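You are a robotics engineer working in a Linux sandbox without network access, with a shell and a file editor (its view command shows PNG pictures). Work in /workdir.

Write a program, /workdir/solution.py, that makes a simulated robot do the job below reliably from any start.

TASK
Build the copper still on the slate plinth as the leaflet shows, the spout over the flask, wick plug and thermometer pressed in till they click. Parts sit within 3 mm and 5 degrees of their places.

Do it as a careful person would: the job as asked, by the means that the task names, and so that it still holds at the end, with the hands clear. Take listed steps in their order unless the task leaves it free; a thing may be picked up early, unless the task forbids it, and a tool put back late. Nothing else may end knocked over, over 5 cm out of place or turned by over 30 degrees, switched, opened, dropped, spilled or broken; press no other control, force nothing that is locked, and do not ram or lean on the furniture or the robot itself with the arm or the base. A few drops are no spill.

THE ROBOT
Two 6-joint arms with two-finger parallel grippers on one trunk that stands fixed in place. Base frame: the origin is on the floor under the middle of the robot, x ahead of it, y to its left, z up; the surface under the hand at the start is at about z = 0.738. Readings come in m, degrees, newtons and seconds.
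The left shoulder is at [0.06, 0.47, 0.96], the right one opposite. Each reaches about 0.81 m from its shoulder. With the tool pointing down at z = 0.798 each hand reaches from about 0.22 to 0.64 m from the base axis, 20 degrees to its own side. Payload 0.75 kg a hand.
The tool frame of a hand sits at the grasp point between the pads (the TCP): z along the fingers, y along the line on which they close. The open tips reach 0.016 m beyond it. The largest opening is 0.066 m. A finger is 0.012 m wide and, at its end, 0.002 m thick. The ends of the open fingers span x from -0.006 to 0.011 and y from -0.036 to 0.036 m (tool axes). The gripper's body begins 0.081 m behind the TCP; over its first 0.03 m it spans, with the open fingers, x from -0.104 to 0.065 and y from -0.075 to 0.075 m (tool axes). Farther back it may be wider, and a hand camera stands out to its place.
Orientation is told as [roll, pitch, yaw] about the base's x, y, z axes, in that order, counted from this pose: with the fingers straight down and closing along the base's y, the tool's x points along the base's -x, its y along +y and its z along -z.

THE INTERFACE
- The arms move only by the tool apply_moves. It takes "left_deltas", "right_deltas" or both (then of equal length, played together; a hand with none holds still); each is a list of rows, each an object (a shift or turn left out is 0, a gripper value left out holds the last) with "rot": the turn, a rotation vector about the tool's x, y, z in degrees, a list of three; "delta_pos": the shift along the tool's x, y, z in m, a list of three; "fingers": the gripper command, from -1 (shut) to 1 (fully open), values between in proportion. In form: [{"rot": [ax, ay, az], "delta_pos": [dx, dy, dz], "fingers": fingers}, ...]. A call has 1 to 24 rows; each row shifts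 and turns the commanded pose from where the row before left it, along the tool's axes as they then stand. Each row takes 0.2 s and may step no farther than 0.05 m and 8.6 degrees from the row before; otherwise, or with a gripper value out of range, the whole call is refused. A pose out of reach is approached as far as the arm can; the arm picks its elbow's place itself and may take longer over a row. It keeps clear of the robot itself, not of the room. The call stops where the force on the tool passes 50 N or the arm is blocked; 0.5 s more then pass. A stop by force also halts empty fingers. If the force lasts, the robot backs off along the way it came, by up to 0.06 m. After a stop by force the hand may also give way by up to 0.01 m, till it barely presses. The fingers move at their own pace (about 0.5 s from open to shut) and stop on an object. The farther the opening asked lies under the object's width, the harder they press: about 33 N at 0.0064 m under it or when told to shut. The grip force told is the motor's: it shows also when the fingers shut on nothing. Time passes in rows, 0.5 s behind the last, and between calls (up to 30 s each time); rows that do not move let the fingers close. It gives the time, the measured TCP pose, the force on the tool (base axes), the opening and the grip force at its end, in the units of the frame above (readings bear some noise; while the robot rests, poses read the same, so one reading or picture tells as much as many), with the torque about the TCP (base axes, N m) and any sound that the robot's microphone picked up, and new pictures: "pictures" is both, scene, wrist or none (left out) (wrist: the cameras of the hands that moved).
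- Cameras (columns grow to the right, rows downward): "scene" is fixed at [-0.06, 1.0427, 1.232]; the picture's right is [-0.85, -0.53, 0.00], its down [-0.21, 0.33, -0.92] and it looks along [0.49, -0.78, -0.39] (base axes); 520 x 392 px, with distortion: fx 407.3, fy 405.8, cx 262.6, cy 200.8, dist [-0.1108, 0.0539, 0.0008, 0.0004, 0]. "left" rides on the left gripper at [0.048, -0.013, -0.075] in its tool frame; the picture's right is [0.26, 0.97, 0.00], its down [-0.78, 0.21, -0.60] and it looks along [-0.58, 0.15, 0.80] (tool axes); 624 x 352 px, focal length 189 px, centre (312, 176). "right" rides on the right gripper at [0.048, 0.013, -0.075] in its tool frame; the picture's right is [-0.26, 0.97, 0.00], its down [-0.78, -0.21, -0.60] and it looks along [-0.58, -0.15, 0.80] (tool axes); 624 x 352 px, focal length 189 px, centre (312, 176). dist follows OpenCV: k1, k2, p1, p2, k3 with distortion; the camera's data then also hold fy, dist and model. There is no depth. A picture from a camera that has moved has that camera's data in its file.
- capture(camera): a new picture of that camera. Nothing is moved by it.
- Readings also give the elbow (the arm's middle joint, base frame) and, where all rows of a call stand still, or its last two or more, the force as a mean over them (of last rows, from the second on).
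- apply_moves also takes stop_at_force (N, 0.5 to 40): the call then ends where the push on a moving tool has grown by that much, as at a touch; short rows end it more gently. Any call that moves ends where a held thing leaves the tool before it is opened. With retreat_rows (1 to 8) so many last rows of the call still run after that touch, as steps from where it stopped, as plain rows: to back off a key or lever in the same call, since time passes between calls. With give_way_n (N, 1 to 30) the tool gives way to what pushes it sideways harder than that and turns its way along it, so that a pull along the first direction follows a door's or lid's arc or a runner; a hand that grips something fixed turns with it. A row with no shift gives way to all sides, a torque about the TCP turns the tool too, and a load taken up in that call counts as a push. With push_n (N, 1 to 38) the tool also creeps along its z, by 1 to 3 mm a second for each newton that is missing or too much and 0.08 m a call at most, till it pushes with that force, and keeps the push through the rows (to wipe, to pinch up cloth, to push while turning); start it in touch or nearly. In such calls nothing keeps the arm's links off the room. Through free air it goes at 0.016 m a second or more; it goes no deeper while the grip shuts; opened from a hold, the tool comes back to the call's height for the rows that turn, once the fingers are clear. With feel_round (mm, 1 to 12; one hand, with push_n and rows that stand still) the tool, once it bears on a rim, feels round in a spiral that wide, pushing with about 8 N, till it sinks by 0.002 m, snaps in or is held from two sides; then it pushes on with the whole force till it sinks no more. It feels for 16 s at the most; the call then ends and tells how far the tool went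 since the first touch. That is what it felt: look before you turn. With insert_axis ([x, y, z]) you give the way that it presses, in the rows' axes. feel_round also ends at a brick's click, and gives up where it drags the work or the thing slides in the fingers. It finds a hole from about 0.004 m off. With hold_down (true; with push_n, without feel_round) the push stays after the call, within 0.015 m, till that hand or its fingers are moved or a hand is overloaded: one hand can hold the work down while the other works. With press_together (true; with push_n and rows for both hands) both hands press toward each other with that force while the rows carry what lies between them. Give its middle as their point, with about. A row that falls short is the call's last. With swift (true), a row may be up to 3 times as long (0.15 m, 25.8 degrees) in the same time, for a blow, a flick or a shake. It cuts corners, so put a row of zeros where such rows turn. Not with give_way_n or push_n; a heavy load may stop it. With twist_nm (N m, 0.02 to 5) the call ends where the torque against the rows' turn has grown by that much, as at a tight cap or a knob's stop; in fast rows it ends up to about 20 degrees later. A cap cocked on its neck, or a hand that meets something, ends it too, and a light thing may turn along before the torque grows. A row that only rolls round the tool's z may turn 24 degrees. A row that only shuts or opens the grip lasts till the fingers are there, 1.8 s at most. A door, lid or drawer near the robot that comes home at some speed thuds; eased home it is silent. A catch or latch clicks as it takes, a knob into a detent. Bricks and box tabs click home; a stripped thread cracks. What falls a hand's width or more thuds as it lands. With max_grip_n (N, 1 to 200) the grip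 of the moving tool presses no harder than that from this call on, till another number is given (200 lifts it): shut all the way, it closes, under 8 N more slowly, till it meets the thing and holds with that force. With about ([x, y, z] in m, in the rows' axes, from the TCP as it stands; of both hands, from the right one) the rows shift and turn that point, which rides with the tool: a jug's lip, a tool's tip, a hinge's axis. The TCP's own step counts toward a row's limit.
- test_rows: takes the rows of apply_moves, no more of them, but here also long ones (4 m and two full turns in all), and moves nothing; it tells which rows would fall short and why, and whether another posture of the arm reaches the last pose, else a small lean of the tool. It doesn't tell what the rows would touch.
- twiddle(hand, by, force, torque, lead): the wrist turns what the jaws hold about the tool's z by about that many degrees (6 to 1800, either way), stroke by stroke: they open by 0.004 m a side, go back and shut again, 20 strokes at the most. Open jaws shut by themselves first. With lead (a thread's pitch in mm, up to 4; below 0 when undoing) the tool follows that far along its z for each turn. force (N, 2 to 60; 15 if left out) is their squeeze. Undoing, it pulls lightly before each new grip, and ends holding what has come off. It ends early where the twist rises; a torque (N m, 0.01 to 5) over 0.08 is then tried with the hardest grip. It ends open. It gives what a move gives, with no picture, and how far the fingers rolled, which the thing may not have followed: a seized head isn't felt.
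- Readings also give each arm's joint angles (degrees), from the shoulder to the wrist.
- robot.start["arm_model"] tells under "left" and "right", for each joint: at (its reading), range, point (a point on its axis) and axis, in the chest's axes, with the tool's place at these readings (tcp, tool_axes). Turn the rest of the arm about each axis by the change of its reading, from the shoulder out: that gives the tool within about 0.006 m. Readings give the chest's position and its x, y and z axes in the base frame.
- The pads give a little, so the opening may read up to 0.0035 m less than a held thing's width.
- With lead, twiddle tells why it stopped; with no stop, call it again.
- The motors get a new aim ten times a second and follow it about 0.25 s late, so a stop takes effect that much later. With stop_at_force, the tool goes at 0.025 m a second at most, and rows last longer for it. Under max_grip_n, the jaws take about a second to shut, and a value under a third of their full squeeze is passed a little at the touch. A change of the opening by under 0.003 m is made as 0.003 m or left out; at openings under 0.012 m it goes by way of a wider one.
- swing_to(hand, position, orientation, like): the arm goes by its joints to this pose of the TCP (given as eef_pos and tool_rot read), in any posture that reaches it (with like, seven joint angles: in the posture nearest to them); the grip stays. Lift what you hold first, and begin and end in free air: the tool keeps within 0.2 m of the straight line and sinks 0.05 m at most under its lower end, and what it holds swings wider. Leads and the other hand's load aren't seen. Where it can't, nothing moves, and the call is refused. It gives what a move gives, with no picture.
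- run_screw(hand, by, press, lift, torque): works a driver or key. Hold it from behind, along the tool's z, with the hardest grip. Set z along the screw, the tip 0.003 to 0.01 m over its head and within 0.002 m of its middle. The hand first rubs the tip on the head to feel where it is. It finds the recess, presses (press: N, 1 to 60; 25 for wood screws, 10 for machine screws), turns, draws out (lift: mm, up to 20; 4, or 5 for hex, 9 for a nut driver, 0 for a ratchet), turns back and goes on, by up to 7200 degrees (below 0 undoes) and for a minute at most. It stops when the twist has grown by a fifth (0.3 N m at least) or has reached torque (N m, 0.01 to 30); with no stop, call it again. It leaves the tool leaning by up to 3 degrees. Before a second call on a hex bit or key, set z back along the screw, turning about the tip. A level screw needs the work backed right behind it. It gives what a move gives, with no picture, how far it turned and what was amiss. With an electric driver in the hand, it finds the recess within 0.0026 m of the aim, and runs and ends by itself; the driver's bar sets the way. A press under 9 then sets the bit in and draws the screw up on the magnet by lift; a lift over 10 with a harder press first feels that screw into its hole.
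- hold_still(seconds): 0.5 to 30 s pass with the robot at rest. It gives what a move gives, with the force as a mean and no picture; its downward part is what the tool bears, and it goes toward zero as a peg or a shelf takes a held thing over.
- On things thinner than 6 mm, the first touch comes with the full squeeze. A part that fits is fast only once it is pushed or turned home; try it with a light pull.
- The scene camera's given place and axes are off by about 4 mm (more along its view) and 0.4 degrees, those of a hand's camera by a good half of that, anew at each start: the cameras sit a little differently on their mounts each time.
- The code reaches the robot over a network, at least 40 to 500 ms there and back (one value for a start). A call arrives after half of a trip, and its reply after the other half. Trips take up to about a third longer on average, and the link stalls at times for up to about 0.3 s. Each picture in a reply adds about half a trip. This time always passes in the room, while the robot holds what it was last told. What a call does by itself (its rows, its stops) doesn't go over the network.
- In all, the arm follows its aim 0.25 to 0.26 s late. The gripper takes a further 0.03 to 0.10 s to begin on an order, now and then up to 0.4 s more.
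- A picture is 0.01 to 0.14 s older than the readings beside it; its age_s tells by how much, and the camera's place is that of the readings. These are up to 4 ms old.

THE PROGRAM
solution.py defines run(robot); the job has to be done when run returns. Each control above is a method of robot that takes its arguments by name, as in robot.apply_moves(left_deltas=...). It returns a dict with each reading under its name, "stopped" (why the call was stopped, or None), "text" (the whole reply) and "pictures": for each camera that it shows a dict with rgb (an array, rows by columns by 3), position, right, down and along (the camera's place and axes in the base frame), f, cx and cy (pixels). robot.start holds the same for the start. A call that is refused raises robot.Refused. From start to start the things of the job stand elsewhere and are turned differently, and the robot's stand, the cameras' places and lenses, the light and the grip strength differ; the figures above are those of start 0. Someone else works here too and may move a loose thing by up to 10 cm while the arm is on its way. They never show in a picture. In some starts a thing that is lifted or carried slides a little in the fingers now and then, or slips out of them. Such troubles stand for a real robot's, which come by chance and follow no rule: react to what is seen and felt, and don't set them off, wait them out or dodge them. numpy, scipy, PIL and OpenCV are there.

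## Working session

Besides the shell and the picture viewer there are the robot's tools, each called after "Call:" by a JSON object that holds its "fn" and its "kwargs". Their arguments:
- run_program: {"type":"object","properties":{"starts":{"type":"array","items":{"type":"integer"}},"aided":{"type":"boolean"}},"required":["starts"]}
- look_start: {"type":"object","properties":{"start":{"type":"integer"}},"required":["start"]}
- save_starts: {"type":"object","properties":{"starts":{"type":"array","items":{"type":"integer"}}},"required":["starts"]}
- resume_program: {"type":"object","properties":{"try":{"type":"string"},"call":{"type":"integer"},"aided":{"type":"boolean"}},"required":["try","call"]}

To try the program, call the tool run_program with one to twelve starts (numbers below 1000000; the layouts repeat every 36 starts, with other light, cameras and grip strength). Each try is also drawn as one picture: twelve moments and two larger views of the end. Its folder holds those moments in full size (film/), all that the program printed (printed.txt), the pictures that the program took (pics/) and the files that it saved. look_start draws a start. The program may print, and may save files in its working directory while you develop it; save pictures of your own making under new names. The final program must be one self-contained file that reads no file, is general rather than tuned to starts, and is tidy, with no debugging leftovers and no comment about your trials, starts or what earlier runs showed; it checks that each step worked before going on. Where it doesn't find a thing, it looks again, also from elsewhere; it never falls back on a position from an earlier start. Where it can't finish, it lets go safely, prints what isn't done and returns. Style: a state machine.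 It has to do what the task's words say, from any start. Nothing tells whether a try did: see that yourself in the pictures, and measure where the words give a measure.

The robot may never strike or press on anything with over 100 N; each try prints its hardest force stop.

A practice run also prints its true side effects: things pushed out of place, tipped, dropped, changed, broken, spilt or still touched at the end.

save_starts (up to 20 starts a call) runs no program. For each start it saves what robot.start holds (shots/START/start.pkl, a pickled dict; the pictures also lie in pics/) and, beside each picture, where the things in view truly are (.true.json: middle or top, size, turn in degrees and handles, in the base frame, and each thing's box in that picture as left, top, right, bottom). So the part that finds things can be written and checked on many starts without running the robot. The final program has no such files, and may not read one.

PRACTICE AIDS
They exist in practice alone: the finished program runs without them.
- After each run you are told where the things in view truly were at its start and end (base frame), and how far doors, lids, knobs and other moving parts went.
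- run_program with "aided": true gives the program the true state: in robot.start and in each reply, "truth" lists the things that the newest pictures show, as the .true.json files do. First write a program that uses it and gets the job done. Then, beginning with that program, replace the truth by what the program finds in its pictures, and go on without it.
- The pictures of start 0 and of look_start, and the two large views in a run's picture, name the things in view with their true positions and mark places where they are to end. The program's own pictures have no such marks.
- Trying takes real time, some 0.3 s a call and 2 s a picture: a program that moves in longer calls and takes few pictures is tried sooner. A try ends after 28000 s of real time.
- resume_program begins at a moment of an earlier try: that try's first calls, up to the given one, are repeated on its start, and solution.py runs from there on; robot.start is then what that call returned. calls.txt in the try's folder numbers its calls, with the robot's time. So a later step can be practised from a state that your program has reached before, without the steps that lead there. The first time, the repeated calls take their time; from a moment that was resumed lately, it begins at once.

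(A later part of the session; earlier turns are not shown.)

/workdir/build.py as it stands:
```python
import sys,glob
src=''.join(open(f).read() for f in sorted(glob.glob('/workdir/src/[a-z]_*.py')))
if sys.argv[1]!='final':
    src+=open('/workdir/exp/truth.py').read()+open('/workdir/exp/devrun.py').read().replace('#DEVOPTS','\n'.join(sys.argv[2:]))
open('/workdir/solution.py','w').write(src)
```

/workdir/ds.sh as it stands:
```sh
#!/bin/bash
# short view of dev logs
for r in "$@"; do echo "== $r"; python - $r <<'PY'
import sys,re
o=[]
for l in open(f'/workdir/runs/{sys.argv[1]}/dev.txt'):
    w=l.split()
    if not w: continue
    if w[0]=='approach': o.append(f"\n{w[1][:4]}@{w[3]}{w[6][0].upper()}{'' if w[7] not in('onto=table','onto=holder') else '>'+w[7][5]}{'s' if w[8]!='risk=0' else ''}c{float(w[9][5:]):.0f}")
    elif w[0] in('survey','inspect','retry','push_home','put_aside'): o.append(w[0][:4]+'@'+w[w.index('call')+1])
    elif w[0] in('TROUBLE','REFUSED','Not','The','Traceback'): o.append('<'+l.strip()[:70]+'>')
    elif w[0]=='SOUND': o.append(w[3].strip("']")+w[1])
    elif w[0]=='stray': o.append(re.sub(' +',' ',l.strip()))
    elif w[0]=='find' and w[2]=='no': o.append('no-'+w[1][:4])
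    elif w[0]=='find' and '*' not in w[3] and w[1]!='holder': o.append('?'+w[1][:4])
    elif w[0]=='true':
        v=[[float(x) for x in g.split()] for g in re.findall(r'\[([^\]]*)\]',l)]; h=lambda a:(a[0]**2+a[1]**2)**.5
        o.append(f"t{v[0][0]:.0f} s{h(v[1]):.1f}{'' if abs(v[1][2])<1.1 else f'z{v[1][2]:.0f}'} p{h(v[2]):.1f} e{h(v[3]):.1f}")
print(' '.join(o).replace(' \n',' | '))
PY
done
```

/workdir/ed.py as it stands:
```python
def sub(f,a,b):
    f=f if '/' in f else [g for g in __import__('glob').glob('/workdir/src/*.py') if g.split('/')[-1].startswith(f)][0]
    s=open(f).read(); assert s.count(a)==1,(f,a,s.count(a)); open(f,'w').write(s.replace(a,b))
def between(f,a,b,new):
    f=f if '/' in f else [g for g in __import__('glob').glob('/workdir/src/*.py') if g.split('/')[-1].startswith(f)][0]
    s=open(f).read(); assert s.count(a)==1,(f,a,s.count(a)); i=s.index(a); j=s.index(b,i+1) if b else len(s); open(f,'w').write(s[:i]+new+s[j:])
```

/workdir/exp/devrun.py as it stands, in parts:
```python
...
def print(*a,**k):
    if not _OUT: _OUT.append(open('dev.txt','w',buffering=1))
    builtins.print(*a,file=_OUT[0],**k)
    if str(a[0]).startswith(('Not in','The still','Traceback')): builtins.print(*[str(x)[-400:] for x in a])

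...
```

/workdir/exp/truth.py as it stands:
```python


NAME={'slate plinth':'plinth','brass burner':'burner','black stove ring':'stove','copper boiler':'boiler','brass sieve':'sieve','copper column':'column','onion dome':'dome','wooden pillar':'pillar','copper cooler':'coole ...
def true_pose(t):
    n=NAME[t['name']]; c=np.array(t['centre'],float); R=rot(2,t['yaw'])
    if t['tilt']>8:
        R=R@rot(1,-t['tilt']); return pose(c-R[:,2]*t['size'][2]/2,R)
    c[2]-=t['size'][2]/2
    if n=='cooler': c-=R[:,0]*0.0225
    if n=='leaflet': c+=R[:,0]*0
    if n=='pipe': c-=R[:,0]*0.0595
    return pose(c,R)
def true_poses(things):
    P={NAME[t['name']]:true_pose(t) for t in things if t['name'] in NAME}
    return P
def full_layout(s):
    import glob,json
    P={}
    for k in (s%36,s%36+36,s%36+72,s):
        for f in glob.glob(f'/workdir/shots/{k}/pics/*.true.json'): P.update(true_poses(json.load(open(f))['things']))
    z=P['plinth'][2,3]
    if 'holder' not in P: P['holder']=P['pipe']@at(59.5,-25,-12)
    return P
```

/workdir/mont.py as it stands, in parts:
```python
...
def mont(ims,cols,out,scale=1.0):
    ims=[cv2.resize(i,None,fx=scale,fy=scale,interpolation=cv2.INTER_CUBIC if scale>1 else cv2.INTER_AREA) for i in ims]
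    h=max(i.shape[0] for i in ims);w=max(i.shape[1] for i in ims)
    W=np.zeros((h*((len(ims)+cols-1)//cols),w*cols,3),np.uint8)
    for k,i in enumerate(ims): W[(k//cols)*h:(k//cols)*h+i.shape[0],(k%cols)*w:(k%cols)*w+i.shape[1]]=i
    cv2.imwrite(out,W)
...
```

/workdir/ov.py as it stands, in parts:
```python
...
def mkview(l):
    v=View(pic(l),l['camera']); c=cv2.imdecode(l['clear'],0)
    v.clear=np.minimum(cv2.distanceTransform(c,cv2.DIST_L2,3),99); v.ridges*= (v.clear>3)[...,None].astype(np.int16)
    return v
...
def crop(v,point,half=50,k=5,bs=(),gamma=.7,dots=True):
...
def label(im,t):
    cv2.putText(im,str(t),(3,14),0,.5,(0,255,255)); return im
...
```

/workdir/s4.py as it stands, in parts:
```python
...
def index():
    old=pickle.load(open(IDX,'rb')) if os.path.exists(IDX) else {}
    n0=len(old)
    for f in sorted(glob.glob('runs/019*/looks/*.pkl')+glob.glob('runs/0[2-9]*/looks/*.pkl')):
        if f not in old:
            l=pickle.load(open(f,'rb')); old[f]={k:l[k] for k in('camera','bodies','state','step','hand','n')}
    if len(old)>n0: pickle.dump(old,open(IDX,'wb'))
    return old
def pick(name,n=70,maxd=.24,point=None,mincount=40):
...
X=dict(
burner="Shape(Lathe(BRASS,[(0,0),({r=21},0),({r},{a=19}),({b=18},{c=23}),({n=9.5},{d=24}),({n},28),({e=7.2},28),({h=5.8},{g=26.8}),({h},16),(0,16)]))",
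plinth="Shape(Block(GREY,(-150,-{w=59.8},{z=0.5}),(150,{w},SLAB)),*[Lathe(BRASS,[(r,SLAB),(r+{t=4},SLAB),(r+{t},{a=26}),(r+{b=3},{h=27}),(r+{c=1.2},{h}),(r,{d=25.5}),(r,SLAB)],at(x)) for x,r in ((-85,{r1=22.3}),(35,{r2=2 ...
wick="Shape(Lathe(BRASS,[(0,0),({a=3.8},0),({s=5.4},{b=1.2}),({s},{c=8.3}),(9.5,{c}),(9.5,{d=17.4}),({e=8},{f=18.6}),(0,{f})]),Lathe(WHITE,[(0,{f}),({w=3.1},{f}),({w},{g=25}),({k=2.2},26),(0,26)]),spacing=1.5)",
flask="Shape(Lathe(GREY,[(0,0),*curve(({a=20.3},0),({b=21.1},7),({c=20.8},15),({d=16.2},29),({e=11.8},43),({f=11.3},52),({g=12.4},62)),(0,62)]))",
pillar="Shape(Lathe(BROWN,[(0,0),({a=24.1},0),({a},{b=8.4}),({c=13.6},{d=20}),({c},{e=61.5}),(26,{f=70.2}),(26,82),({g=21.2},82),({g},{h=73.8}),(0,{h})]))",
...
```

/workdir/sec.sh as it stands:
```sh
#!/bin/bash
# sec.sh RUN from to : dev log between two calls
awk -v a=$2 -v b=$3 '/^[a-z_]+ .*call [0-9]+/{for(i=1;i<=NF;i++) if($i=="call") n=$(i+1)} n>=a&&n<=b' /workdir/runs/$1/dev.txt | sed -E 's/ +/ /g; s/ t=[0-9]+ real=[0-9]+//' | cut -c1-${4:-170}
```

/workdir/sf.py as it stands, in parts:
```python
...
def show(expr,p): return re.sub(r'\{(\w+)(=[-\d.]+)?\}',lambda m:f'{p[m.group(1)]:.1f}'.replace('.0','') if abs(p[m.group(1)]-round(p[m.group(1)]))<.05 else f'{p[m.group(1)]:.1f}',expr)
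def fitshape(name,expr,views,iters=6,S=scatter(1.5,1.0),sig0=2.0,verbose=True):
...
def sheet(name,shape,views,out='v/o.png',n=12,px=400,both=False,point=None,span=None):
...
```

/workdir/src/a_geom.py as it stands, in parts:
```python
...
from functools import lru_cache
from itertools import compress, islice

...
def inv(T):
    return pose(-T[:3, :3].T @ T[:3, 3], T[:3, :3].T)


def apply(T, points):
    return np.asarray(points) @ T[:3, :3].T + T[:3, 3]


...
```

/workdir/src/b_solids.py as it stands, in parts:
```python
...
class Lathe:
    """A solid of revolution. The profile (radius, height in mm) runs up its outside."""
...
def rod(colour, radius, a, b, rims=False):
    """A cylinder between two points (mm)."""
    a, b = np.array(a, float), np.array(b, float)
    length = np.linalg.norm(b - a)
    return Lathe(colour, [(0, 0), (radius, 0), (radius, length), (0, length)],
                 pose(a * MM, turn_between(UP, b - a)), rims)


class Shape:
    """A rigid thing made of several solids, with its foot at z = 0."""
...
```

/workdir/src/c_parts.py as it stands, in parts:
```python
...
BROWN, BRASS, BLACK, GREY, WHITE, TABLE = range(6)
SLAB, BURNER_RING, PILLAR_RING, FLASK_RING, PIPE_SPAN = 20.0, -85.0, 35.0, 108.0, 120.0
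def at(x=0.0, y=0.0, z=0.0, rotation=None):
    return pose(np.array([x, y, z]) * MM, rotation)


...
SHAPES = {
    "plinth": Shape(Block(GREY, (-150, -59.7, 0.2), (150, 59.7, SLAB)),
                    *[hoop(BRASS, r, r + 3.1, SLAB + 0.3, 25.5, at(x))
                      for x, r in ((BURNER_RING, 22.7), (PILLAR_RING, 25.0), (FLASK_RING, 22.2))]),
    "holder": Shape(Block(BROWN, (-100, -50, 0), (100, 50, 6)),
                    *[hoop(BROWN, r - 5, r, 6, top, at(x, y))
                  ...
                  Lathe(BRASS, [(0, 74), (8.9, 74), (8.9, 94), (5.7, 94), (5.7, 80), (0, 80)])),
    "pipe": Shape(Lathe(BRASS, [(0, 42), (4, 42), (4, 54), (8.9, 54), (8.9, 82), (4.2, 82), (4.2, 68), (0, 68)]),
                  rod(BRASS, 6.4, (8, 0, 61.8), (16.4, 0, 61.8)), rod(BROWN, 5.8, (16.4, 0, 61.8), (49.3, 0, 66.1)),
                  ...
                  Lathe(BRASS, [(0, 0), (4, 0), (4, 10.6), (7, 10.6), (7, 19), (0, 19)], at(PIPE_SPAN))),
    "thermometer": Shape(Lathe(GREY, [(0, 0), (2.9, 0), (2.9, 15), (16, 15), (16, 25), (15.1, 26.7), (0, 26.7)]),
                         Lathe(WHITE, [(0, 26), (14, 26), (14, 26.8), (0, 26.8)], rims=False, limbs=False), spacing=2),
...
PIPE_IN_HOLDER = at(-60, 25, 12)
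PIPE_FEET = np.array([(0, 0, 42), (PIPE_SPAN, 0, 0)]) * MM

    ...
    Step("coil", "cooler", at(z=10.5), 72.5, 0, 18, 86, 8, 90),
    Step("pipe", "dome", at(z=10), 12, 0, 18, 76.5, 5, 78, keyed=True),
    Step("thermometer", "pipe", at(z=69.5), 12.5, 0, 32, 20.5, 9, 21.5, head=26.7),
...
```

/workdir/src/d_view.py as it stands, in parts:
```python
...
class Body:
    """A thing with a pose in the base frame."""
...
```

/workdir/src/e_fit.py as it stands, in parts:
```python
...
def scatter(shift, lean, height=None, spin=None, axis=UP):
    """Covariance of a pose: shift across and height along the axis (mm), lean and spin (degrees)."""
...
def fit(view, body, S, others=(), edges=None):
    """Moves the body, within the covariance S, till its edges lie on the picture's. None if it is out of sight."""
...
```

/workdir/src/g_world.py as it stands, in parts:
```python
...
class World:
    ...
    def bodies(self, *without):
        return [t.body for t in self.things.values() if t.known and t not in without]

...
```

```bash
cd /workdir && cat > z.py <<'E'
from s4 import *
X['pipe']="""Shape(Lathe(BRASS,[(0,{a=42}),({b=4},{a}),({b},54),({c=8.9},54),({c},{top=82}),({d=4.2},{top}),({d},68),(0,68)]),rod(BRASS,{e=6.4},(8,0,{f=61.8}),({g=16.4},0,{f})),*[rod(BROWN,{r=5.8},(p[0],0,p[1]),(q[0],0,q[1])) for p,q in __import__('itertools').pairwise([({g},{f2=62}),(47,{h=65.8}),(52,{i=65.4}),({j=112},{k=49}),({l=117.8},{m=45}),(120,{n=38}),(120,{o=19})])],Lathe(BRASS,[(0,{z=0.1}),({b},{z}),({b},{p=10.6}),({q=7},{p}),({q},{o}),(0,{o})],at(120)))"""
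name='pipe'
V=pick(name,n=50,maxd=.2)+pick(name,n=40,maxd=.17,point=np.array([.12,0,.02]))
print(name,'now %.3f'%np.mean([m.support for m in (fit(v,Body(name,SHAPES[name],T),scatter(1.5,1),bs) for v,T,bs,_,_ in V) if m and m.support>.25]))
sh,p=fitshape(name,X[name],V); print(show(X[name],p)); sheet(name,sh,V[50:],f'v/o.png',n=8,both=False,px=380,point=np.array([.113,0,.03]),span=.04)
E
timeout 570 python z.py | tail -12
```

```text
pipe now 0.523Traceback (most recent call last):
  File "/workdir/z.py", line 6, in <module>
    sh,p=fitshape(name,X[name],V); print(show(X[name],p)); sheet(name,sh,V[50:],f'v/o.png',n=8,both=False,px=380,point=np.array([.113,0,.03]),span=.04)
         ~~~~~~~~^^^^^^^^^^^^^^^^
  File "/workdir/sf.py", line 28, in fitshape
    p=dict(zip(keys,x)); shape=fn(p); ds=[fn(p|{k:p[k]+.3}) for k in keys]
                               ~~^^^
  File "/workdir/sf.py", line 23, in <lambda>
    return p,(lambda p: eval(code,globals()|{'p':p}))
                        ~~~~^^^^^^^^^^^^^^^^^^^^^^^^
  File "<string>", line 1, in <module>
TypeError: tuple indices must be integers or slices, not str
```

View /workdir/v/o.png

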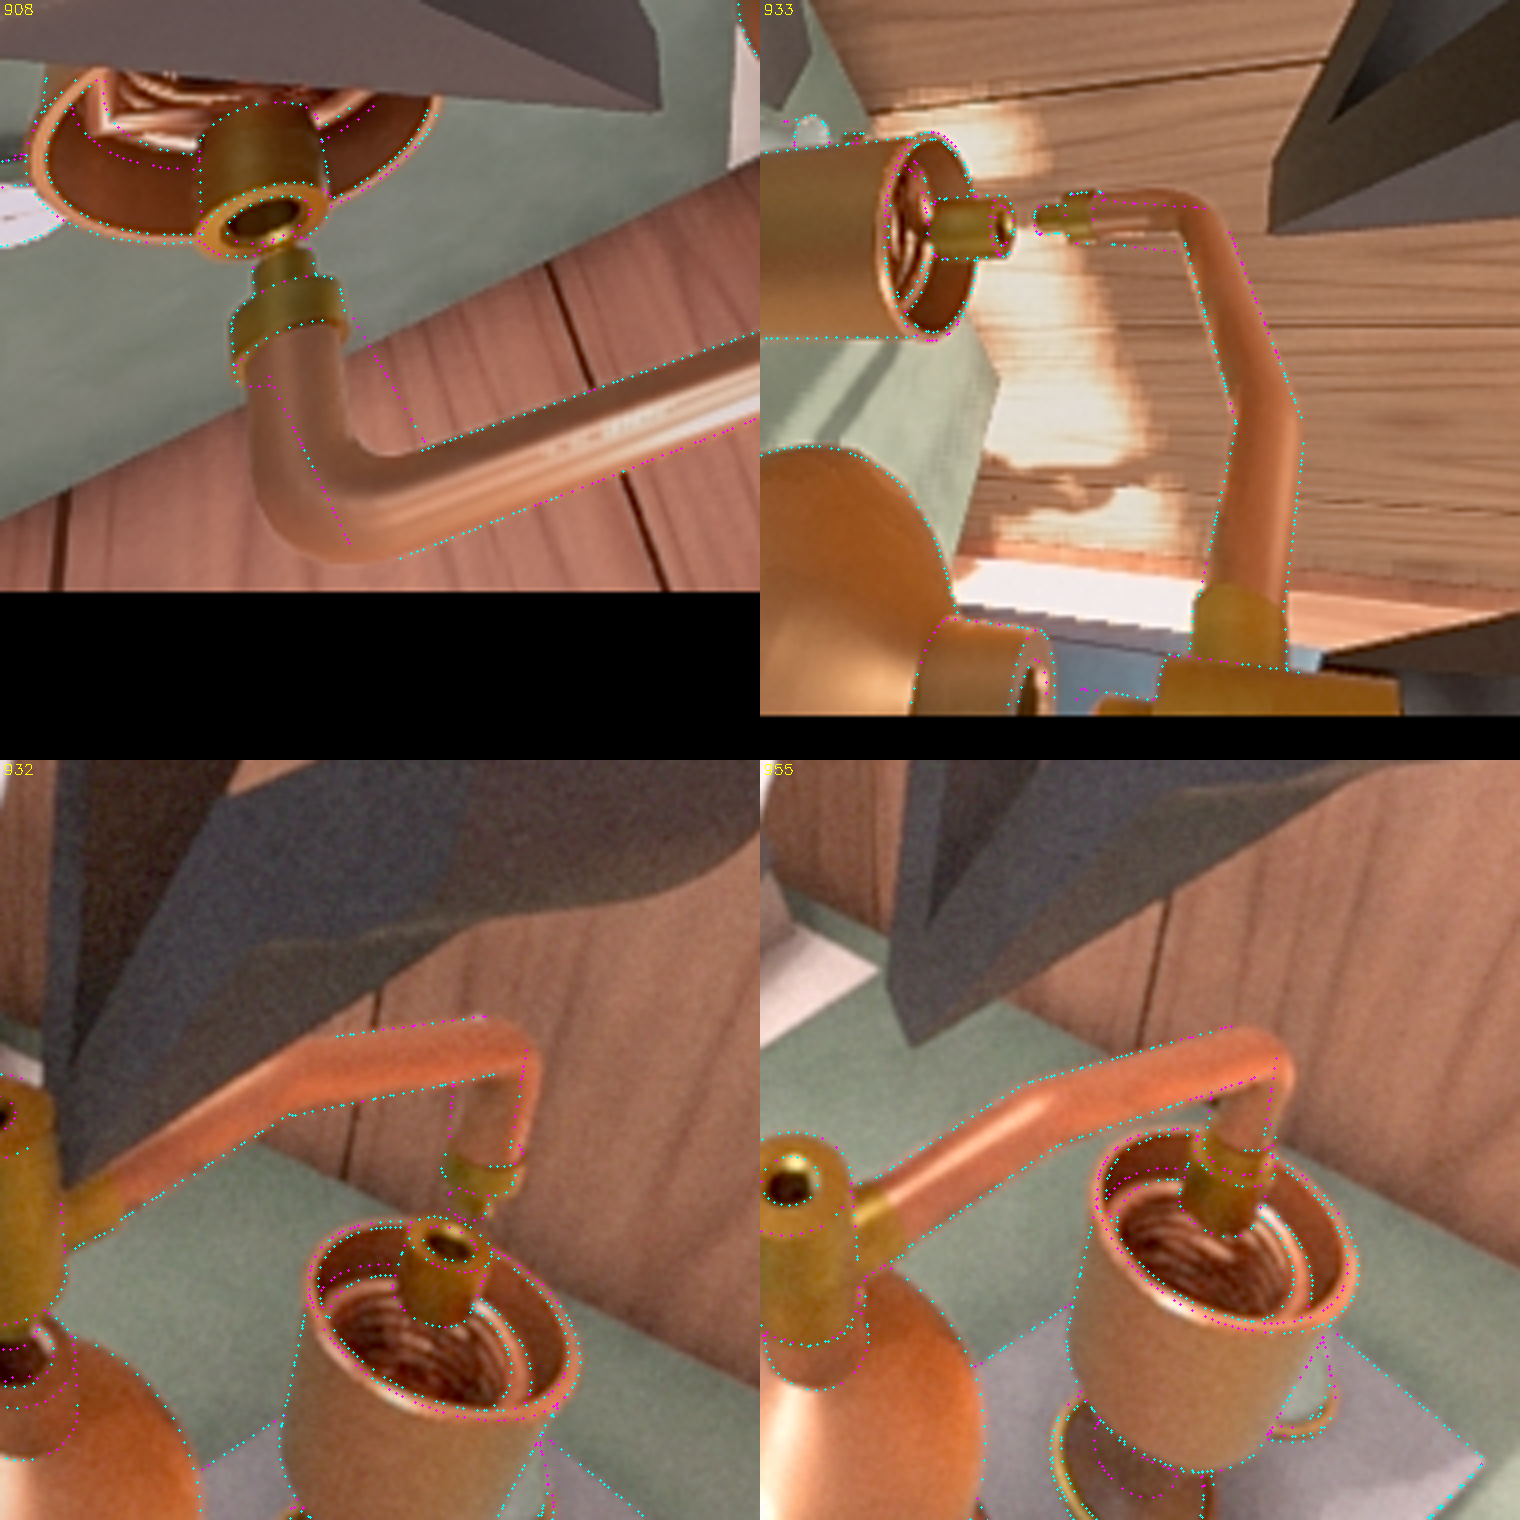

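```bash
cd /workdir && sed -i 's/(p\[0\],0,p\[1\]),(q\[0\],0,q\[1\])) for p,q in/(u[0],0,u[1]),(w[0],0,w[1])) for u,w in/' z.py && timeout 570 python z.py | tail -12
```

```text
pipe now 0.525
pipe 0 87 support 0.569
pipe 5 87 support 0.600
   a=44.58(0.11) b=3.86(0.04) c=8.76(0.02) top=81.87(0.07) d=4.22(0.05) e=6.39(0.04) f=61.93(0.06) g=16.25(1.98) r=5.72(0.01) f2=62.35(0.22) h=65.64(0.07) i=65.44(0.07) j=110.68(0.18) k=48.72(0.14) l=117.09(0.12) m=43.89(0.20) n=37.14(0.20) o=18.49(0.17) z=1.32(0.22) p=10.33(0.18) q=7.20(0.03)
Shape(Lathe(BRASS,[(0,44.6),(3.9,44.6),(3.9,54),(8.8,54),(8.8,81.9),(4.2,81.9),(4.2,68),(0,68)]),rod(BRASS,6.4,(8,0,61.9),(16.3,0,61.9)),*[rod(BROWN,5.7,(u[0],0,u[1]),(w[0],0,w[1])) for u,w in __import__('itertools').pairwise([(16.3,62.3),(47,65.6),(52,65.4),(110.7,48.7),(117.1,43.9),(120,37.1),(120,18.5)])],Lathe(BRASS,[(0,1.3),(3.9,1.3),(3.9,10.3),(7.2,10.3),(7.2,18.5),(0,18.5)],at(120)))
```

```bash
cd /workdir && cat > e.py <<'E'
from ed import *
between('c_','    "pipe": Shape(','    "thermometer": Shape','''    "pipe": Shape(Lathe(BRASS, [(0, 44), (3.9, 44), (3.9, 54), (8.8, 54), (8.8, 82), (4.2, 82), (4.2, 68), (0, 68)]),
                  rod(BRASS, 6.4, (8, 0, 62), (16.3, 0, 62)),
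                  *[rod(BROWN, 5.7, a, b) for a, b in pairwise([(16.3, 0, 62.3), (47, 0, 65.6), (52, 0, 65.4), (110.7, 0, 48.7),
                                                                (117.1, 0, 43.9), (120, 0, 37.1), (120, 0, 18.5)])],
                  Lathe(BRASS, [(0, 0), (3.9, 0), (3.9, 10.3), (7.2, 10.3), (7.2, 18.5), (0, 18.5)], at(PIPE_SPAN))),
''')
sub('a_','compress, islice','compress, islice, pairwise')
E
python e.py; cat > z.py <<'E'
from s4 import *
I=index(); ims=[]
for p in ([0,0,.047],[.12,0,.006]):
    c=[]
    for f,l in I.items():
        if l['step']=='pipe' and l['state'] in('align','insert','retry'):
            T=l['bodies']['pipe']; m=apply(inv(l['camera'])@T,p); e=apply(inv(T),l['camera'][:3,3])-p
            if m[2]>.02 and abs(m[0]/m[2])<1.4 and abs(m[1]/m[2])<.75 and e[2]/np.linalg.norm(e)<.5: c.append((m[2],f))
    seen=set()
    for d,f in sorted(c):
        if f.split('/')[1] in seen or len(seen)>=4: continue
        seen.add(f.split('/')[1]); l=pickle.load(open(f,'rb')); v=mkview(l); bs=bodies(l); b=[x for x in bs if x.name=='pipe'][0]; o=[x for x in bs if x is not b]
        m=fit(v,b,scatter(1.5,1),o); ims.append(label(crop(v,apply(b.T,p),32,6,o+[m.body]),f[5:16]))
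mont(ims,4,'v/o.png')
E
python z.py
```

```text
(no output)
```

View /workdir/v/o.png

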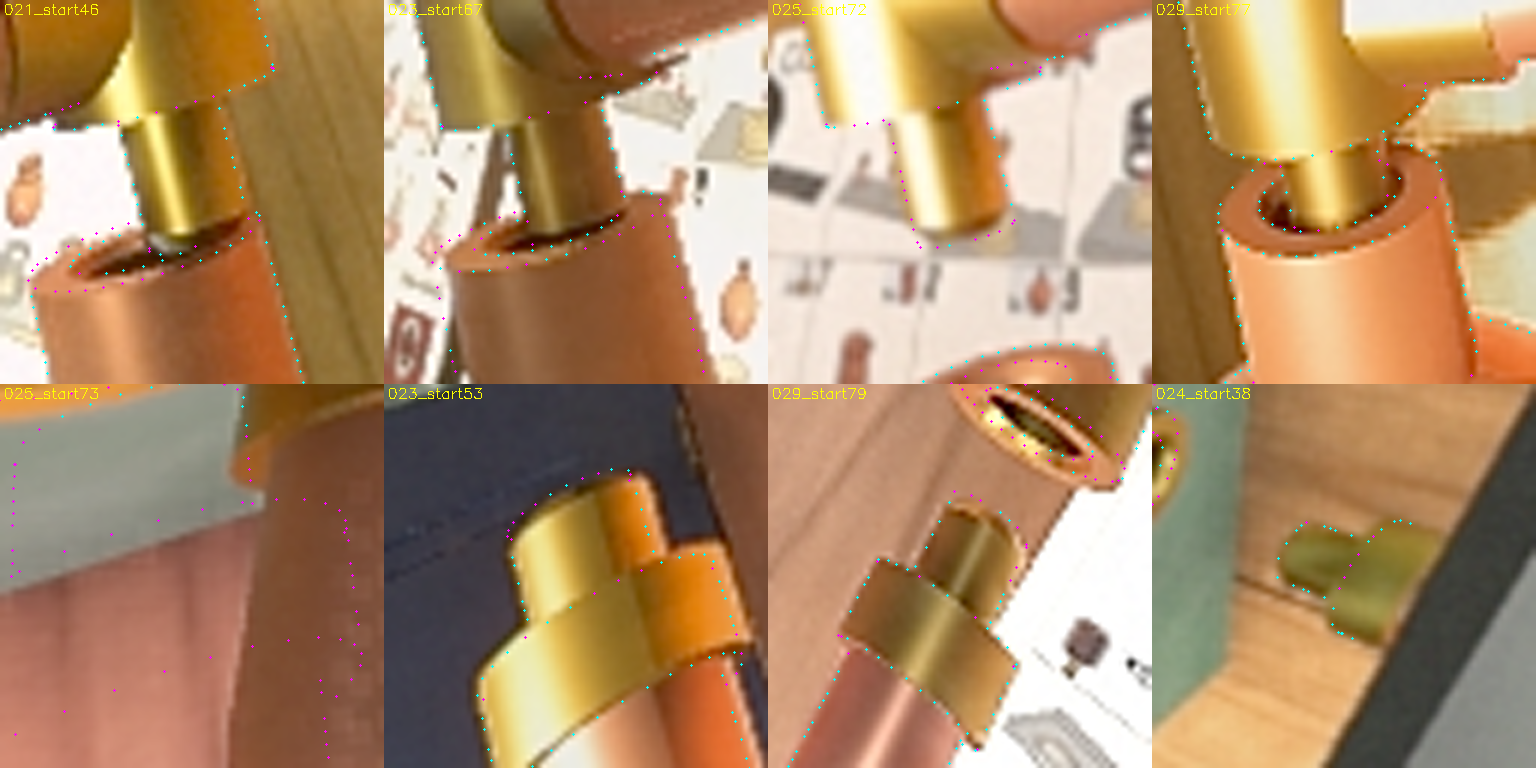

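```bash
cd /workdir && cat > e.py <<'E'
from ed import *
sub('c_','[(0, 44), (3.9, 44), (3.9, 54),','[(0, 44), (2.9, 44), (3.9, 45), (3.9, 54),')
sub('c_','[(0, 0), (3.9, 0), (3.9, 10.3),','[(0, 0), (2.9, 0), (3.9, 1), (3.9, 10.3),')
sub('c_','(0, 0, 42), (PIPE_SPAN','(0, 0, 44), (PIPE_SPAN')
sub('c_','at(z=10), 12, 0, 18','at(z=10), 10, 0, 18')
E
python e.py; grep -n "0.042\| 42" src/*.py | cut -c1-140; python build.py dev; python -c "import solution"
```

```text
src/c_parts.py:96:    Step("burner", "plinth", at(BURNER_RING, 0, SLAB), 7, 0, 42, 15, 4, 15.5),
src/j_job.py:439:            if arm.bearing() > (27 if after > 3 else 42 if after else most) or np.linalg.norm((arm.T - anchor)[:2, 3]) > 0.
```

Call:
{"fn": "run_program", "kwargs": {"starts": [93,104,91,80,88], "aided": true}}

```text
start 93: the program ran to its end; ended at 2359 s after 1368 calls; force stops 0; side effects: none; picture: runs/030_start93/film.png
truly, at the start (base frame, m): slate plinth middle [0.632, -0.08, 0.754], turned -157.0 degrees; brass burner middle [0.276, 0.138, 0.755], turned -159.0 degrees; black stove ring middle [0.364, 0.069, 0.77], turned 76.0 degrees; copper boiler middle [0.516, 0.304, 0.781], turned 16.0 degrees; brass sieve middle [0.389, 0.286, 0.758], turned -45.0 degrees; copper column middle [0.304, -0.131, 0.766], turned -170.0 degrees; onion dome middle [0.296, 0.318, 0.773], turned 106.0 degrees; wooden pillar middle [0.282, -0.262, 0.782], turned -172.0 degrees; copper cooler middle [0.307, -0.487, 0.782], turned -119.0 degrees; cooling coil middle [0.368, -0.275, 0.788], turned -27.0 degrees; receiving flask middle [0.68, -0.398, 0.772], turned 36.0 degrees; swan neck pipe middle [0.506, -0.432, 0.794], turned -101.0 degrees; wick plug middle [0.422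, -0.054, 0.75], turned 160.0 degrees; round thermometer middle [0.356, -0.39, 0.754], turned -57.0 degrees; knurled spindle middle [0.414, 0.417, 0.791], turned -92.0 degrees; black hand wheel middle [0.329, 0.427, 0.757], turned -92.0 degrees
truly, at the end (base frame, m): slate plinth middle [0.596, -0.099, 0.754], turned 178.0 degrees; brass burner middle [0.681, -0.102, 0.775], turned 123.0 degrees; black stove ring middle [0.68, -0.102, 0.79], turned 25.0 degrees; copper boiler middle [0.681, -0.101, 0.851], turned -75.0 degrees; copper column middle [0.68, -0.102, 0.906], turned 93.0 degrees; onion dome middle [0.68, -0.102, 0.953], turned -1.0 degrees; wooden pillar middle [0.585, -0.116, 0.786], turned 43.0 degrees; copper cooler middle [0.632, -0.376, 0.764], turned -85.0 degrees; cooling coil middle [0.709, -0.457, 0.768], turned 92.0 degrees; receiving flask middle [0.487, -0.096, 0.792], turned 72.0 degrees; swan neck pipe middle [0.764, -0.128, 0.751], turned 61.0 degrees; wick plug middle [0.681, -0.102, 0.794], turned -111.0 degrees; round thermometer middle [0.778, -0.204, 0.756], turned 66.0 degrees; knurled spindle middle [0.414, 0.417, 0.791], turned -92.0 degrees; black thumb nut middle [0.331, 0.505, 0.758], turned -92.0 degrees; black hand wheel middle [0.329, 0.427, 0.757], turned -92.0 degrees
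Not in place: pillar, cooler, coil, pipe, thermometer

start 104: the program ran to its end; ended at 1145 s after 645 calls; force stops 0; side effects: none; picture: runs/030_start104/film.png
truly, at the start (base frame, m): slate plinth middle [0.545, -0.021, 0.749], turned -169.0 degrees; brass burner middle [0.462, 0.176, 0.75], turned 57.0 degrees; black stove ring middle [0.243, 0.208, 0.765], turned -174.0 degrees; copper boiler middle [0.47, 0.288, 0.776], turned 99.0 degrees; brass sieve middle [0.272, 0.082, 0.753], turned -100.0 degrees; copper column middle [0.367, 0.135, 0.761], turned 180.0 degrees; onion dome middle [0.343, 0.343, 0.768], turned 21.0 degrees; wooden pillar middle [0.274, -0.221, 0.777], turned -146.0 degrees; copper cooler middle [0.333, -0.428, 0.777], turned -108.0 degrees; cooling coil middle [0.595, -0.191, 0.783], turned 131.0 degrees; receiving flask middle [0.325, -0.001, 0.767], turned 166.0 degrees; swan neck pipe middle [0.482, -0.344, 0.789], turned -90.0 degrees; wick plug middle [0.587, -0.324, 0.745], turned -134.0 degrees; round thermometer middle [0.575, -0.395, 0.749], turned 82.0 degrees; knurled spindle middle [0.353, 0.456, 0.786], turned -89.0 degrees; black hand wheel middle [0.268, 0.461, 0.752], turned -89.0 degrees
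truly, at the end (base frame, m): slate plinth middle [0.51, -0.037, 0.749], turned 166.0 degrees; brass burner middle [0.592, -0.057, 0.77], turned -75.0 degrees; black stove ring middle [0.243, 0.208, 0.765], turned -174.0 degrees; copper boiler middle [0.47, 0.288, 0.776], turned 99.0 degrees; brass sieve middle [0.272, 0.082, 0.753], turned -100.0 degrees; copper column middle [0.367, 0.135, 0.761], turned 180.0 degrees; onion dome middle [0.343, 0.343, 0.768], turned 21.0 degrees; wooden pillar middle [0.476, -0.029, 0.797], turned -150.0 degrees; copper cooler middle [0.333, -0.428, 0.777], turned -108.0 degrees; cooling coil middle [0.595, -0.191, 0.783], turned 131.0 degrees; receiving flask middle [0.405, -0.01, 0.787], turned 160.0 degrees; wick plug middle [0.592, -0.057, 0.789], turned -127.0 degrees; black hand wheel middle [0.268, 0.461, 0.752], turned -89.0 degrees; knurled spindle middle [0.353, 0.456, 0.786], turned -89.0 degrees; peg board middle [0.307, 0.53, 0.762], turned -89.0 degrees; black thumb nut middle [0.266, 0.539, 0.753], turned -89.0 degrees
Not in place: stove, boiler, sieve, column, dome, cooler, coil, pipe, thermometer

start 91: the program ran to its end; ended at 1762 s after 1151 calls; force stops 0; side effects: none; picture: runs/030_start91/film.png
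truly, at the start (base frame, m): slate plinth middle [0.618, -0.115, 0.75], turned 30.0 degrees; brass burner middle [0.364, -0.053, 0.751], turned 179.0 degrees; black stove ring middle [0.407, 0.203, 0.766], turned -91.0 degrees; copper boiler middle [0.511, 0.185, 0.777], turned -107.0 degrees; brass sieve middle [0.397, 0.068, 0.754], turned -129.0 degrees; copper column middle [0.655, 0.15, 0.762], turned 169.0 degrees; onion dome middle [0.488, 0.302, 0.769], turned 57.0 degrees; wooden pillar middle [0.371, -0.241, 0.778], turned -104.0 degrees; copper cooler middle [0.348, -0.37, 0.778], turned -11.0 degrees; cooling coil middle [0.326, -0.467, 0.784], turned 12.0 degrees; receiving flask middle [0.687, -0.376, 0.768], turned -167.0 degrees; swan neck pipe middle [0.557, -0.39, 0.79], turned -92.0 degrees; wick plug middle [0.668, -0.288, 0.746], turned 101.0 degrees; round thermometer middle [0.42, -0.518, 0.75], turned -116.0 degrees; pipe holder middle [0.532, -0.39, 0.77], turned -92.0 degrees; knurled spindle middle [0.511, 0.434, 0.787], turned -94.0 degrees
truly, at the end (base frame, m): slate plinth middle [0.584, -0.141, 0.75], turned 5.0 degrees; brass burner middle [0.499, -0.148, 0.771], turned 165.0 degrees; black stove ring middle [0.499, -0.147, 0.786], turned -130.0 degrees; copper boiler middle [0.5, -0.146, 0.847], turned -150.0 degrees; copper column middle [0.5, -0.146, 0.902], turned 92.0 degrees; onion dome middle [0.501, -0.146, 0.949], turned 4.0 degrees; wooden pillar middle [0.619, -0.137, 0.798], turned 169.0 degrees; copper cooler middle [0.642, -0.135, 0.872], turned 4.0 degrees; cooling coil middle [0.62, -0.135, 0.889], turned -49.0 degrees; receiving flask middle [0.692, -0.131, 0.788], turned -176.0 degrees; swan neck pipe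 middle [0.559, -0.141, 0.968], turned 5.0 degrees; round thermometer middle [0.5, -0.146, 1.009], turned 43.0 degrees; black hand wheel middle [0.427, 0.447, 0.753], turned -94.0 degrees; black thumb nut middle [0.433, 0.524, 0.754], turned -94.0 degrees; knurled spindle middle [0.511, 0.434, 0.787], turned -94.0 degrees; peg board middle [0.472, 0.512, 0.763], turned -94.0 degrees
The still is built.

start 80: the program ran to its end; ended at 1859 s after 1095 calls; force stops 1, the hardest at 54 N; side effects: none; picture: runs/030_start80/film.png
truly, at the start (base frame, m): slate plinth middle [0.463, -0.055, 0.748], turned -93.0 degrees; brass burner middle [0.312, 0.079, 0.748], turned 63.0 degrees; black stove ring middle [0.532, 0.367, 0.763], turned -143.0 degrees; copper boiler middle [0.321, 0.32, 0.774], turned -173.0 degrees; brass sieve middle [0.406, 0.254, 0.752], turned -97.0 degrees; copper column middle [0.567, 0.165, 0.759], turned 3.0 degrees; onion dome middle [0.475, 0.237, 0.766], turned 179.0 degrees; wooden pillar middle [0.296, -0.007, 0.775], turned -81.0 degrees; copper cooler middle [0.3, -0.457, 0.776], turned 55.0 degrees; cooling coil middle [0.368, -0.281, 0.781], turned -151.0 degrees; receiving flask middle [0.73, -0.3, 0.765], turned 57.0 degrees; swan neck pipe middle [0.508, -0.403, 0.787], turned -93.0 degrees; wick plug middle [0.588, -0.128, 0.744], turned 92.0 degrees; round thermometer middle [0.332, -0.129, 0.748], turned 119.0 degrees; pipe holder middle [0.483, -0.403, 0.767], turned -93.0 degrees; knurled spindle middle [0.435, 0.459, 0.785], turned -92.0 degrees
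truly, at the end (base frame, m): slate plinth middle [0.462, -0.055, 0.748], turned -92.0 degrees; brass burner middle [0.465, 0.03, 0.768], turned -150.0 degrees; black stove ring middle [0.467, 0.03, 0.783], turned -178.0 degrees; copper boiler middle [0.467, 0.03, 0.844], turned -106.0 degrees; copper column middle [0.466, 0.03, 0.899], turned -14.0 degrees; onion dome middle [0.466, 0.03, 0.946], turned 154.0 degrees; wooden pillar middle [0.461, -0.09, 0.795], turned -101.0 degrees; copper cooler middle [0.46, -0.112, 0.87], turned -93.0 degrees; cooling coil middle [0.461, -0.09, 0.887], turned -141.0 degrees; receiving flask middle [0.457, -0.162, 0.785], turned 35.0 degrees; swan neck pipe middle [0.465, -0.029, 0.965], turned -93.0 degrees; round thermometer middle [0.287, -0.078, 0.748], turned 117.0 degrees; knurled spindle middle [0.435, 0.459, 0.785], turned -92.0 degrees; black hand wheel middle [0.35, 0.469, 0.75], turned -92.0 degrees; black thumb nut middle [0.353, 0.547, 0.751], turned -92.0 degrees; brass spacer middle [0.438, 0.534, 0.765], turned -92.0 degrees
Not in place: wick, thermometer

start 88: the program ran to its end; ended at 1673 s after 857 calls; force stops 0; side effects: none; picture: runs/030_start88/film.png
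truly, at the start (base frame, m): slate plinth middle [0.478, -0.062, 0.756], turned 172.0 degrees; brass burner middle [0.366, 0.101, 0.756], turned 3.0 degrees; black stove ring middle [0.536, 0.133, 0.771], turned 40.0 degrees; copper boiler middle [0.372, 0.188, 0.782], turned 8.0 degrees; brass sieve middle [0.264, -0.112, 0.76], turned -5.0 degrees; copper column middle [0.517, 0.275, 0.767], turned -155.0 degrees; onion dome middle [0.298, 0.346, 0.774], turned 85.0 degrees; wooden pillar middle [0.446, -0.258, 0.783], turned 40.0 degrees; copper cooler middle [0.25, -0.462, 0.784], turned -93.0 degrees; cooling coil middle [0.235, -0.354, 0.789], turned -131.0 degrees; receiving flask middle [0.238, -0.255, 0.773], turned 11.0 degrees; swan neck pipe middle [0.476, -0.434, 0.795], turned -97.0 degrees; wick plug middle [0.395, -0.401, 0.752], turned 167.0 degrees; round thermometer middle [0.564, -0.342, 0.756], turned 6.0 degrees; pipe holder middle [0.451, -0.432, 0.775], turned -97.0 degrees; knurled spindle middle [0.402, 0.451, 0.793], turned -93.0 degrees
truly, at the end (base frame, m): slate plinth middle [0.479, -0.061, 0.756], turned 173.0 degrees; brass burner middle [0.563, -0.071, 0.776], turned -20.0 degrees; black stove ring middle [0.563, -0.072, 0.791], turned 7.0 degrees; copper boiler middle [0.563, -0.072, 0.852], turned 5.0 degrees; copper column middle [0.563, -0.072, 0.907], turned 112.0 degrees; onion dome middle [0.563, -0.072, 0.954], turned -46.0 degrees; wooden pillar middle [0.444, -0.057, 0.803], turned 59.0 degrees; copper cooler middle [0.421, -0.054, 0.878], turned 173.0 degrees; cooling coil middle [0.443, -0.058, 0.894], turned 123.0 degrees; receiving flask middle [0.372, -0.047, 0.793], turned 15.0 degrees; swan neck pipe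 middle [0.504, -0.065, 0.973], turned 173.0 degrees; round thermometer middle [0.563, -0.072, 1.015], turned -38.0 degrees; knurled spindle middle [0.402, 0.451, 0.793], turned -93.0 degrees; black hand wheel middle [0.318, 0.462, 0.758], turned -93.0 degrees; black thumb nut middle [0.322, 0.54, 0.759], turned -93.0 degrees; brass spacer middle [0.406, 0.525, 0.773], turned -93.0 degrees
The still is built.
```

```bash
cd /workdir; sed -i "s/elif w\[0\]=='find' and w\[2\]=='no': o.append('no-'+w\[1\]\[:4\])/elif w[0]=='find' and w[2]=='no': o+=['no-'+w[1][:4]]*(w[1]!='holder' and 'no-'+w[1][:4] not in o[-6:])/" ds.sh; ./ds.sh 030_start93 030_start104 030_start91 030_start80 030_start88 | sed -E 's/ t0 s[01]\.[0-9] p[01]\.[0-9] e[01]\.[0-9]//g'
```

```text
== 030_start93
surv@8 no-boil no-siev no-wick insp@52 | plin@59R>tc1 | plin@87R>tc2 | plin@114R>tc1 | plin@141R>tc1 | plin@169R>tc2 | plin@196R>tc1 | plin@222R>tc2 | plin@249R>tc1 | burn@276Rc8 | flas@335Rc1 | pill@386Rc2 | wick@439R>tc11 stray wick [-1.4 1. -3.8] 1 | wick@471Rc8 snap510 t1 s0.0 p0.1 e1.1 push@521 stray wick [-0. -0.3 2.3] 1 | stov@550Rc6 | boil@610L>tc6 | boil@641Rc4 retr@682 | siev@701L>tc6 stray sieve [-1. 0.6 5.6] 2 | siev@729Rc4 | colu@786Rc4 | dome@843L>tc6 | dome@870Rc4 | cool@924Rc4 | coil@970Rc2 | pipe@1038Rc7 | ther@1101Rc6 <TROUBLE 1158 press the right arm fell short (stopped in row 1 (right h> surv@1165 no-cool no-coil no-pill stray pipe [-15.7 -4.5 -23.9] 17 no-pipe no-ther insp@1211 insp@1219 ?pill insp@1226 insp@1233 insp@1241 no-ther <TROUBLE 1247 choose no grip takes the pillar to its place> surv@1247 insp@1294 <TROUBLE 1301 choose no grip takes the pillar to its place> surv@1301 stray thermometer [ -4.1 10.1 -13. ] 6 no-ther insp@1348 insp@1354 <TROUBLE 1366 choose no grip takes the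 pillar to its place> <Not in place: pillar, cooler, coil, pipe, thermometer>
== 030_start104
surv@8 stray pipe [-2.1 -1. 5.1] 1 no-wick insp@52 | plin@59L>tc5 | plin@88L>tc4 | plin@116R>tc6 | plin@152L>tc1 | burn@182L>tc5 | burn@207Rc3 | flas@254Rc1 | pill@311Rc1 | wick@357R>tc8 | wick@382Rc5 snap428 t1 s0.0 p0.7 e0.3 push@436 | stov@462Rc6 <REFUSED swing_to it found no way there; nothing moved> <TROUBLE 472 grasp the right arm fell short (out of reach)> surv@474 | stov@521Rc6 <REFUSED swing_to it found no way there; nothing moved> <TROUBLE 524 approach the right arm fell short (out of reach)> surv@526 | stov@573Rc6 <REFUSED swing_to it found no way there; nothing moved> <TROUBLE 576 approach the right arm fell short (out of reach)> surv@578 | stov@625Rc6 <REFUSED swing_to it found no way there; nothing moved> <TROUBLE 628 approach the right arm fell short (out of reach)> <REFUSED swing_to it found no way there; nothing moved> surv@630 <REFUSED swing_to it found no way there; nothing moved> <TROUBLE 631 survey the right arm fell short (out of reach)> surv@631 <REFUSED swing_to it found no way there; nothing moved> <TROUBLE 632 survey the right arm fell short (out of reach)> surv@632 <REFUSED swing_to it found no way there; nothing moved> <TROUBLE 633 survey the right arm fell short (out of reach)> <REFUSED swing_to it found no way there; nothing moved> <REFUSED swing_to it found no way there; nothing moved> <Not in place: stove, boiler, sieve, column, dome, cooler, coil, pipe, >
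== 030_start91
surv@8 no-flas no-wick insp@52 insp@59 | plin@67R>tc5 | plin@94R>tc1 | burn@122Rc1 | flas@172Rc4 | pill@226Rc2 <TROUBLE 242 lift the right arm fell short (stopped in row 5 (right han> surv@245 | pill@290Rc2 | wick@341R>tsc11 | wick@374Rc5 snap407 t1 s0.0 p0.7 e0.3 push@417 stray wick [-2.4 0.7 1.2] 6 push@447 t0 s0.0 p0.5 e3.0 push@465 t0 s0.0 p0.5 e2.9 | stov@484L>tc5 | stov@510Rc2 | boil@566L>tc3 | boil@599Rc1 retr@641 | siev@677Rc2 | colu@727L>tc4 | colu@757Rc1 t0 s0.0 p2.5 e1.0 | dome@819L>tc3 | dome@849Rc1 | cool@907Rc5 | coil@964Rc3 t0 s0.7 p2.1 e1.1 | pipe@1031Rc3 t0 s1.1 p3.3 e1.4 | ther@1090Rc2 snap1138 t0 s0.4 p2.5 e1.4 <The still is built.>
== 030_start80
surv@8 no-wick insp@52 | burn@60Lc1 | flas@112Rc3 t0 s2.2 p2.2 e0.4 | pill@164Rc1 | wick@212Rc6 retr@253 <TROUBLE 260 insert the burner is not where it was> put_@260 snap269 <TROUBLE 275 set_down the right arm fell short (stopped in row 2 (right> surv@278 stray burner [-7. 3.2 0.8] 14 no-burn insp@324 | burn@331Lc1 | stov@387Lc2 | boil@438Lc2 t0 s0.0 p2.0 e1.6 | siev@490Lc2 | colu@548Lc1 t0 s1.4 p2.3 e1.3 | dome@606Lc2 | cool@659Rc4 | coil@714Rc1 | pipe@763Rc5 retr@803 t0 s2.2 p3.2 e1.2 | ther@829Lc2 <TROUBLE 850 carry the left arm does not follow> put_@850 surv@862 no-wick insp@904 surv@915 insp@960 surv@972 insp@1016 insp@1027 no-wick surv@1038 insp@1081 <Not in place: wick, thermometer>
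== 030_start88
surv@8 no-cool no-siev no-wick insp@52 | burn@59Rc2 | flas@111Rc1 | pill@163Rc1 | wick@211R>tc10 | wick@240Rc5 snap275 t2 s0.0 p0.5 e1.2 push@287 | stov@310L>tc6 | stov@344Rc3 | boil@391Rc4 | siev@438Rc2 | colu@486Lc4 | dome@546Lc5 | cool@595Rc4 | coil@651Rc1 | pipe@717Rc4 | ther@773Rc3 stray thermometer [ 0.2 0.9 17.2] 1 t2 s1.1z5 p2.8 e2.2 push@827 snap849 t0 s0.2 p0.8 e2.2 <The still is built.>
```

```bash
cd /workdir && ./sec.sh 030_start93 1115 1165 250 | grep -v "^choose\|^check\|^release\|find\|review\|^search\|travel . 1 " | sed -E 's/ 0\.[0-9]s//; s/err vs pipe//' | head -42; python - <<'E'
import pickle
L=pickle.load(open('/workdir/runs/030_start93/log.pkl','rb'))
for n,name,k,r in L:
    if 1155<=n<=1166: print(n,name,[a for a in k if 'deltas' in a or a=='hand'],len(k.get('right_deltas',k.get('left_deltas',[]))),r.get('stopped'),r.get('heard'),r['right_eef_pos'],r['right_grip_width'],r['right_ft_force'],[(t['name'][:7],t['centre'],t['tilt']) for t in r['truth'] if 'therm' in t['name'] or 'swan' in t['name']])
E
```

```text
lift thermometer call 1116
 look 1118 r ther(0.7,82,0) ther(0.62,81,3) | err vs plin [ 1.1 -2.3 -1. ] tilt 0.5/[0]
carry thermometer call 1118
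 travel r 3 -> [31. 53. 20. 0. 53. -0.] off [-0.1 1.3 -2.3 0.3 1.4 -0.2]
 look 1122 r pipe(0.71,105,0) ther(0.64,85,1) ther(0.65,84,1) |  [0.9 0.9 1.6] tilt 0.6/[1]
align thermometer call 1122
 look 1125 l pipe(0.63,146,2) therNone |  [0.4 1.4 1.4] tilt 0.6/[1]
 settle 2x [ 0.6 0.9 -1.9] [ 0. -0.3 -0. ]
 look 1129 r pipe(0.74,142,1) ther(0.73,82,2) |  [1. 0.4 1.6] tilt 0.8/[1]
 look 1130 l pipe(0.63,153,3) |  [1. 0.4 1.5] tilt 0.8/[1]
insert thermometer call 1130
 look 1133 r pipe(0.67,149,0) ther(0.67,82,1) ther(0.68,83,0) |  [ 0.5 -0.2 0.4] tilt 0.3/[0]
 look 1134 l pipe(0.61,159,2) |  [ 0.6 -0.2 0.4] tilt 0.3/[0]
 settle 10x [ 0.4 0. -2.8] [-0.4 0.2 -0.4]
 sink 1151 True -0.7,-0.2,19.3(F-0.4) -0.7,-0.1,19.5(o0.27 F-1.3) -0.4,-0.2,15.2(o0.14 F0.9) 0.0,0.4,15.8(o0.45 F1.5) 0.3,0.6,11.3(o-0.06 F-0.4) 0.6,0.8,11.5(o0.31 F1.9) 1.3,1.0,10.3(o0.44 F2.3) 1.7,1.3,9.9(o0.76 F5.1)
press thermometer call 1151
 push 1152 at [1.3 0.8 9.7] F 6.4 5.7
 push 1153 at [1.2 0.8 6.1] F 10.7 10.7
 push 1154 at [1.4 0.7 5.2] F 14.6 15.3
 push 1155 at [ 0.6 -0. 4.4] F 17.0 17.7
 push 1156 at [ 0.5 -0.1 2.9] F 16.6 15.8
 STOPPED 1157 stopped in row 1 (right hand): the held thing left the tool; the commanded pose is now the measured one []
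TROUBLE 1158 press the right arm fell short (stopped in row 1 (right hand): the held thing left the tool; the commanded pose is now the measured one)
recover thermometer call 1158
 sink 1162 True 4.2,3.0,-11.0(F1.1) 4.7,3.2,-11.0(o-0.32 F-2.6) 4.9,3.3,-11.1(o0.12 F1.7) 6.1,3.9,-11.9(o0.45 F3.7)
survey thermometer call 1165
1155 apply_moves ['right_deltas'] 1 None None [0.6802, -0.1068, 1.0256] 0.0308 [5.2, 4.0, 17.7] [('swan ne', [0.622, -0.1, 0.972], 0), ('round t', [0.68, -0.103, 1.018], 5)]
1156 apply_moves ['right_deltas'] 1 None None [0.6802, -0.1069, 1.0241] 0.0308 [-5.2, -2.3, 15.8] [('swan ne', [0.622, -0.1, 0.972], 0), ('round t', [0.68, -0.103, 1.018], 6)]
1157 apply_moves ['right_deltas'] 1 stopped in row 1 (right hand): the held thing left the tool; the commanded pose is now the measured one None [0.6802, -0.1055, 0.9941] 0.0171 [-6.6, -4.0, -1.6] [('swan ne', [0.622, -0.123, 0.973], 0), ('round t', [0.68, -0.103, 1.021], 10)]
1158 swing_to ['hand'] 0 None None [0.6803, -0.1055, 0.994] 0.0171 [-1.6, -1.7, 3.9] [('swan ne', [0.622, -0.123, 0.973], 0), ('round t', [0.68, -0.102, 1.02], 10)]
1159 apply_moves ['right_deltas'] 3 None None [0.6802, -0.1053, 0.9946] 0.0167 [4.7, 3.8, 1.6] [('swan ne', [0.622, -0.122, 0.973], 0), ('round t', [0.68, -0.102, 1.021], 10)]
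1160 apply_moves ['right_deltas'] 2 None None [0.6808, -0.1051, 0.9946] 0.0167 [-8.3, -5.4, -3.4] [('swan ne', [0.622, -0.122, 0.973], 0), ('round t', [0.68, -0.102, 1.021], 10)]
1161 apply_moves ['right_deltas'] 1 None None [0.681, -0.105, 0.9945] 0.0167 [-3.2, -1.7, 1.7] [('swan ne', [0.623, -0.122, 0.973], 0), ('round t', [0.681, -0.102, 1.021], 10)]
1162 apply_moves ['right_deltas'] 1 None None [0.6821, -0.1045, 0.9936] 0.0167 [2.1, 0.4, 4.0] [('swan ne', [0.623, -0.121, 0.973], 1), ('round t', [0.682, -0.102, 1.02], 10)]
1163 apply_moves ['right_deltas'] 1 None None [0.6819, -0.1045, 0.9946] 0.0479 [4.1, 2.5, 2.1] [('swan ne', [0.707, -0.133, 0.894], 138), ('round t', [0.64, -0.172, 0.893], 129)]
1164 apply_moves ['right_deltas'] 12 None None [0.681, -0.106, 1.0479] 0.0479 [-2.2, -1.1, 0.3] [('swan ne', [0.764, -0.128, 0.751], 90), ('round t', [0.778, -0.204, 0.756], 81)]
1165 apply_moves ['left_deltas'] 1 None None [0.681, -0.1058, 1.048] 0.0479 [0.7, 0.1, 1.1] [('swan ne', [0.764, -0.128, 0.751], 90), ('round t', [0.778, -0.204, 0.756], 81)]
1166 apply_moves ['right_deltas'] 24 None None [0.6663, -0.1808, 1.0894] 0.0479 [10.3, 3.9, 3.6] [('swan ne', [0.764, -0.128, 0.751], 90), ('round t', [0.778, -0.204, 0.756], 81)]
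```

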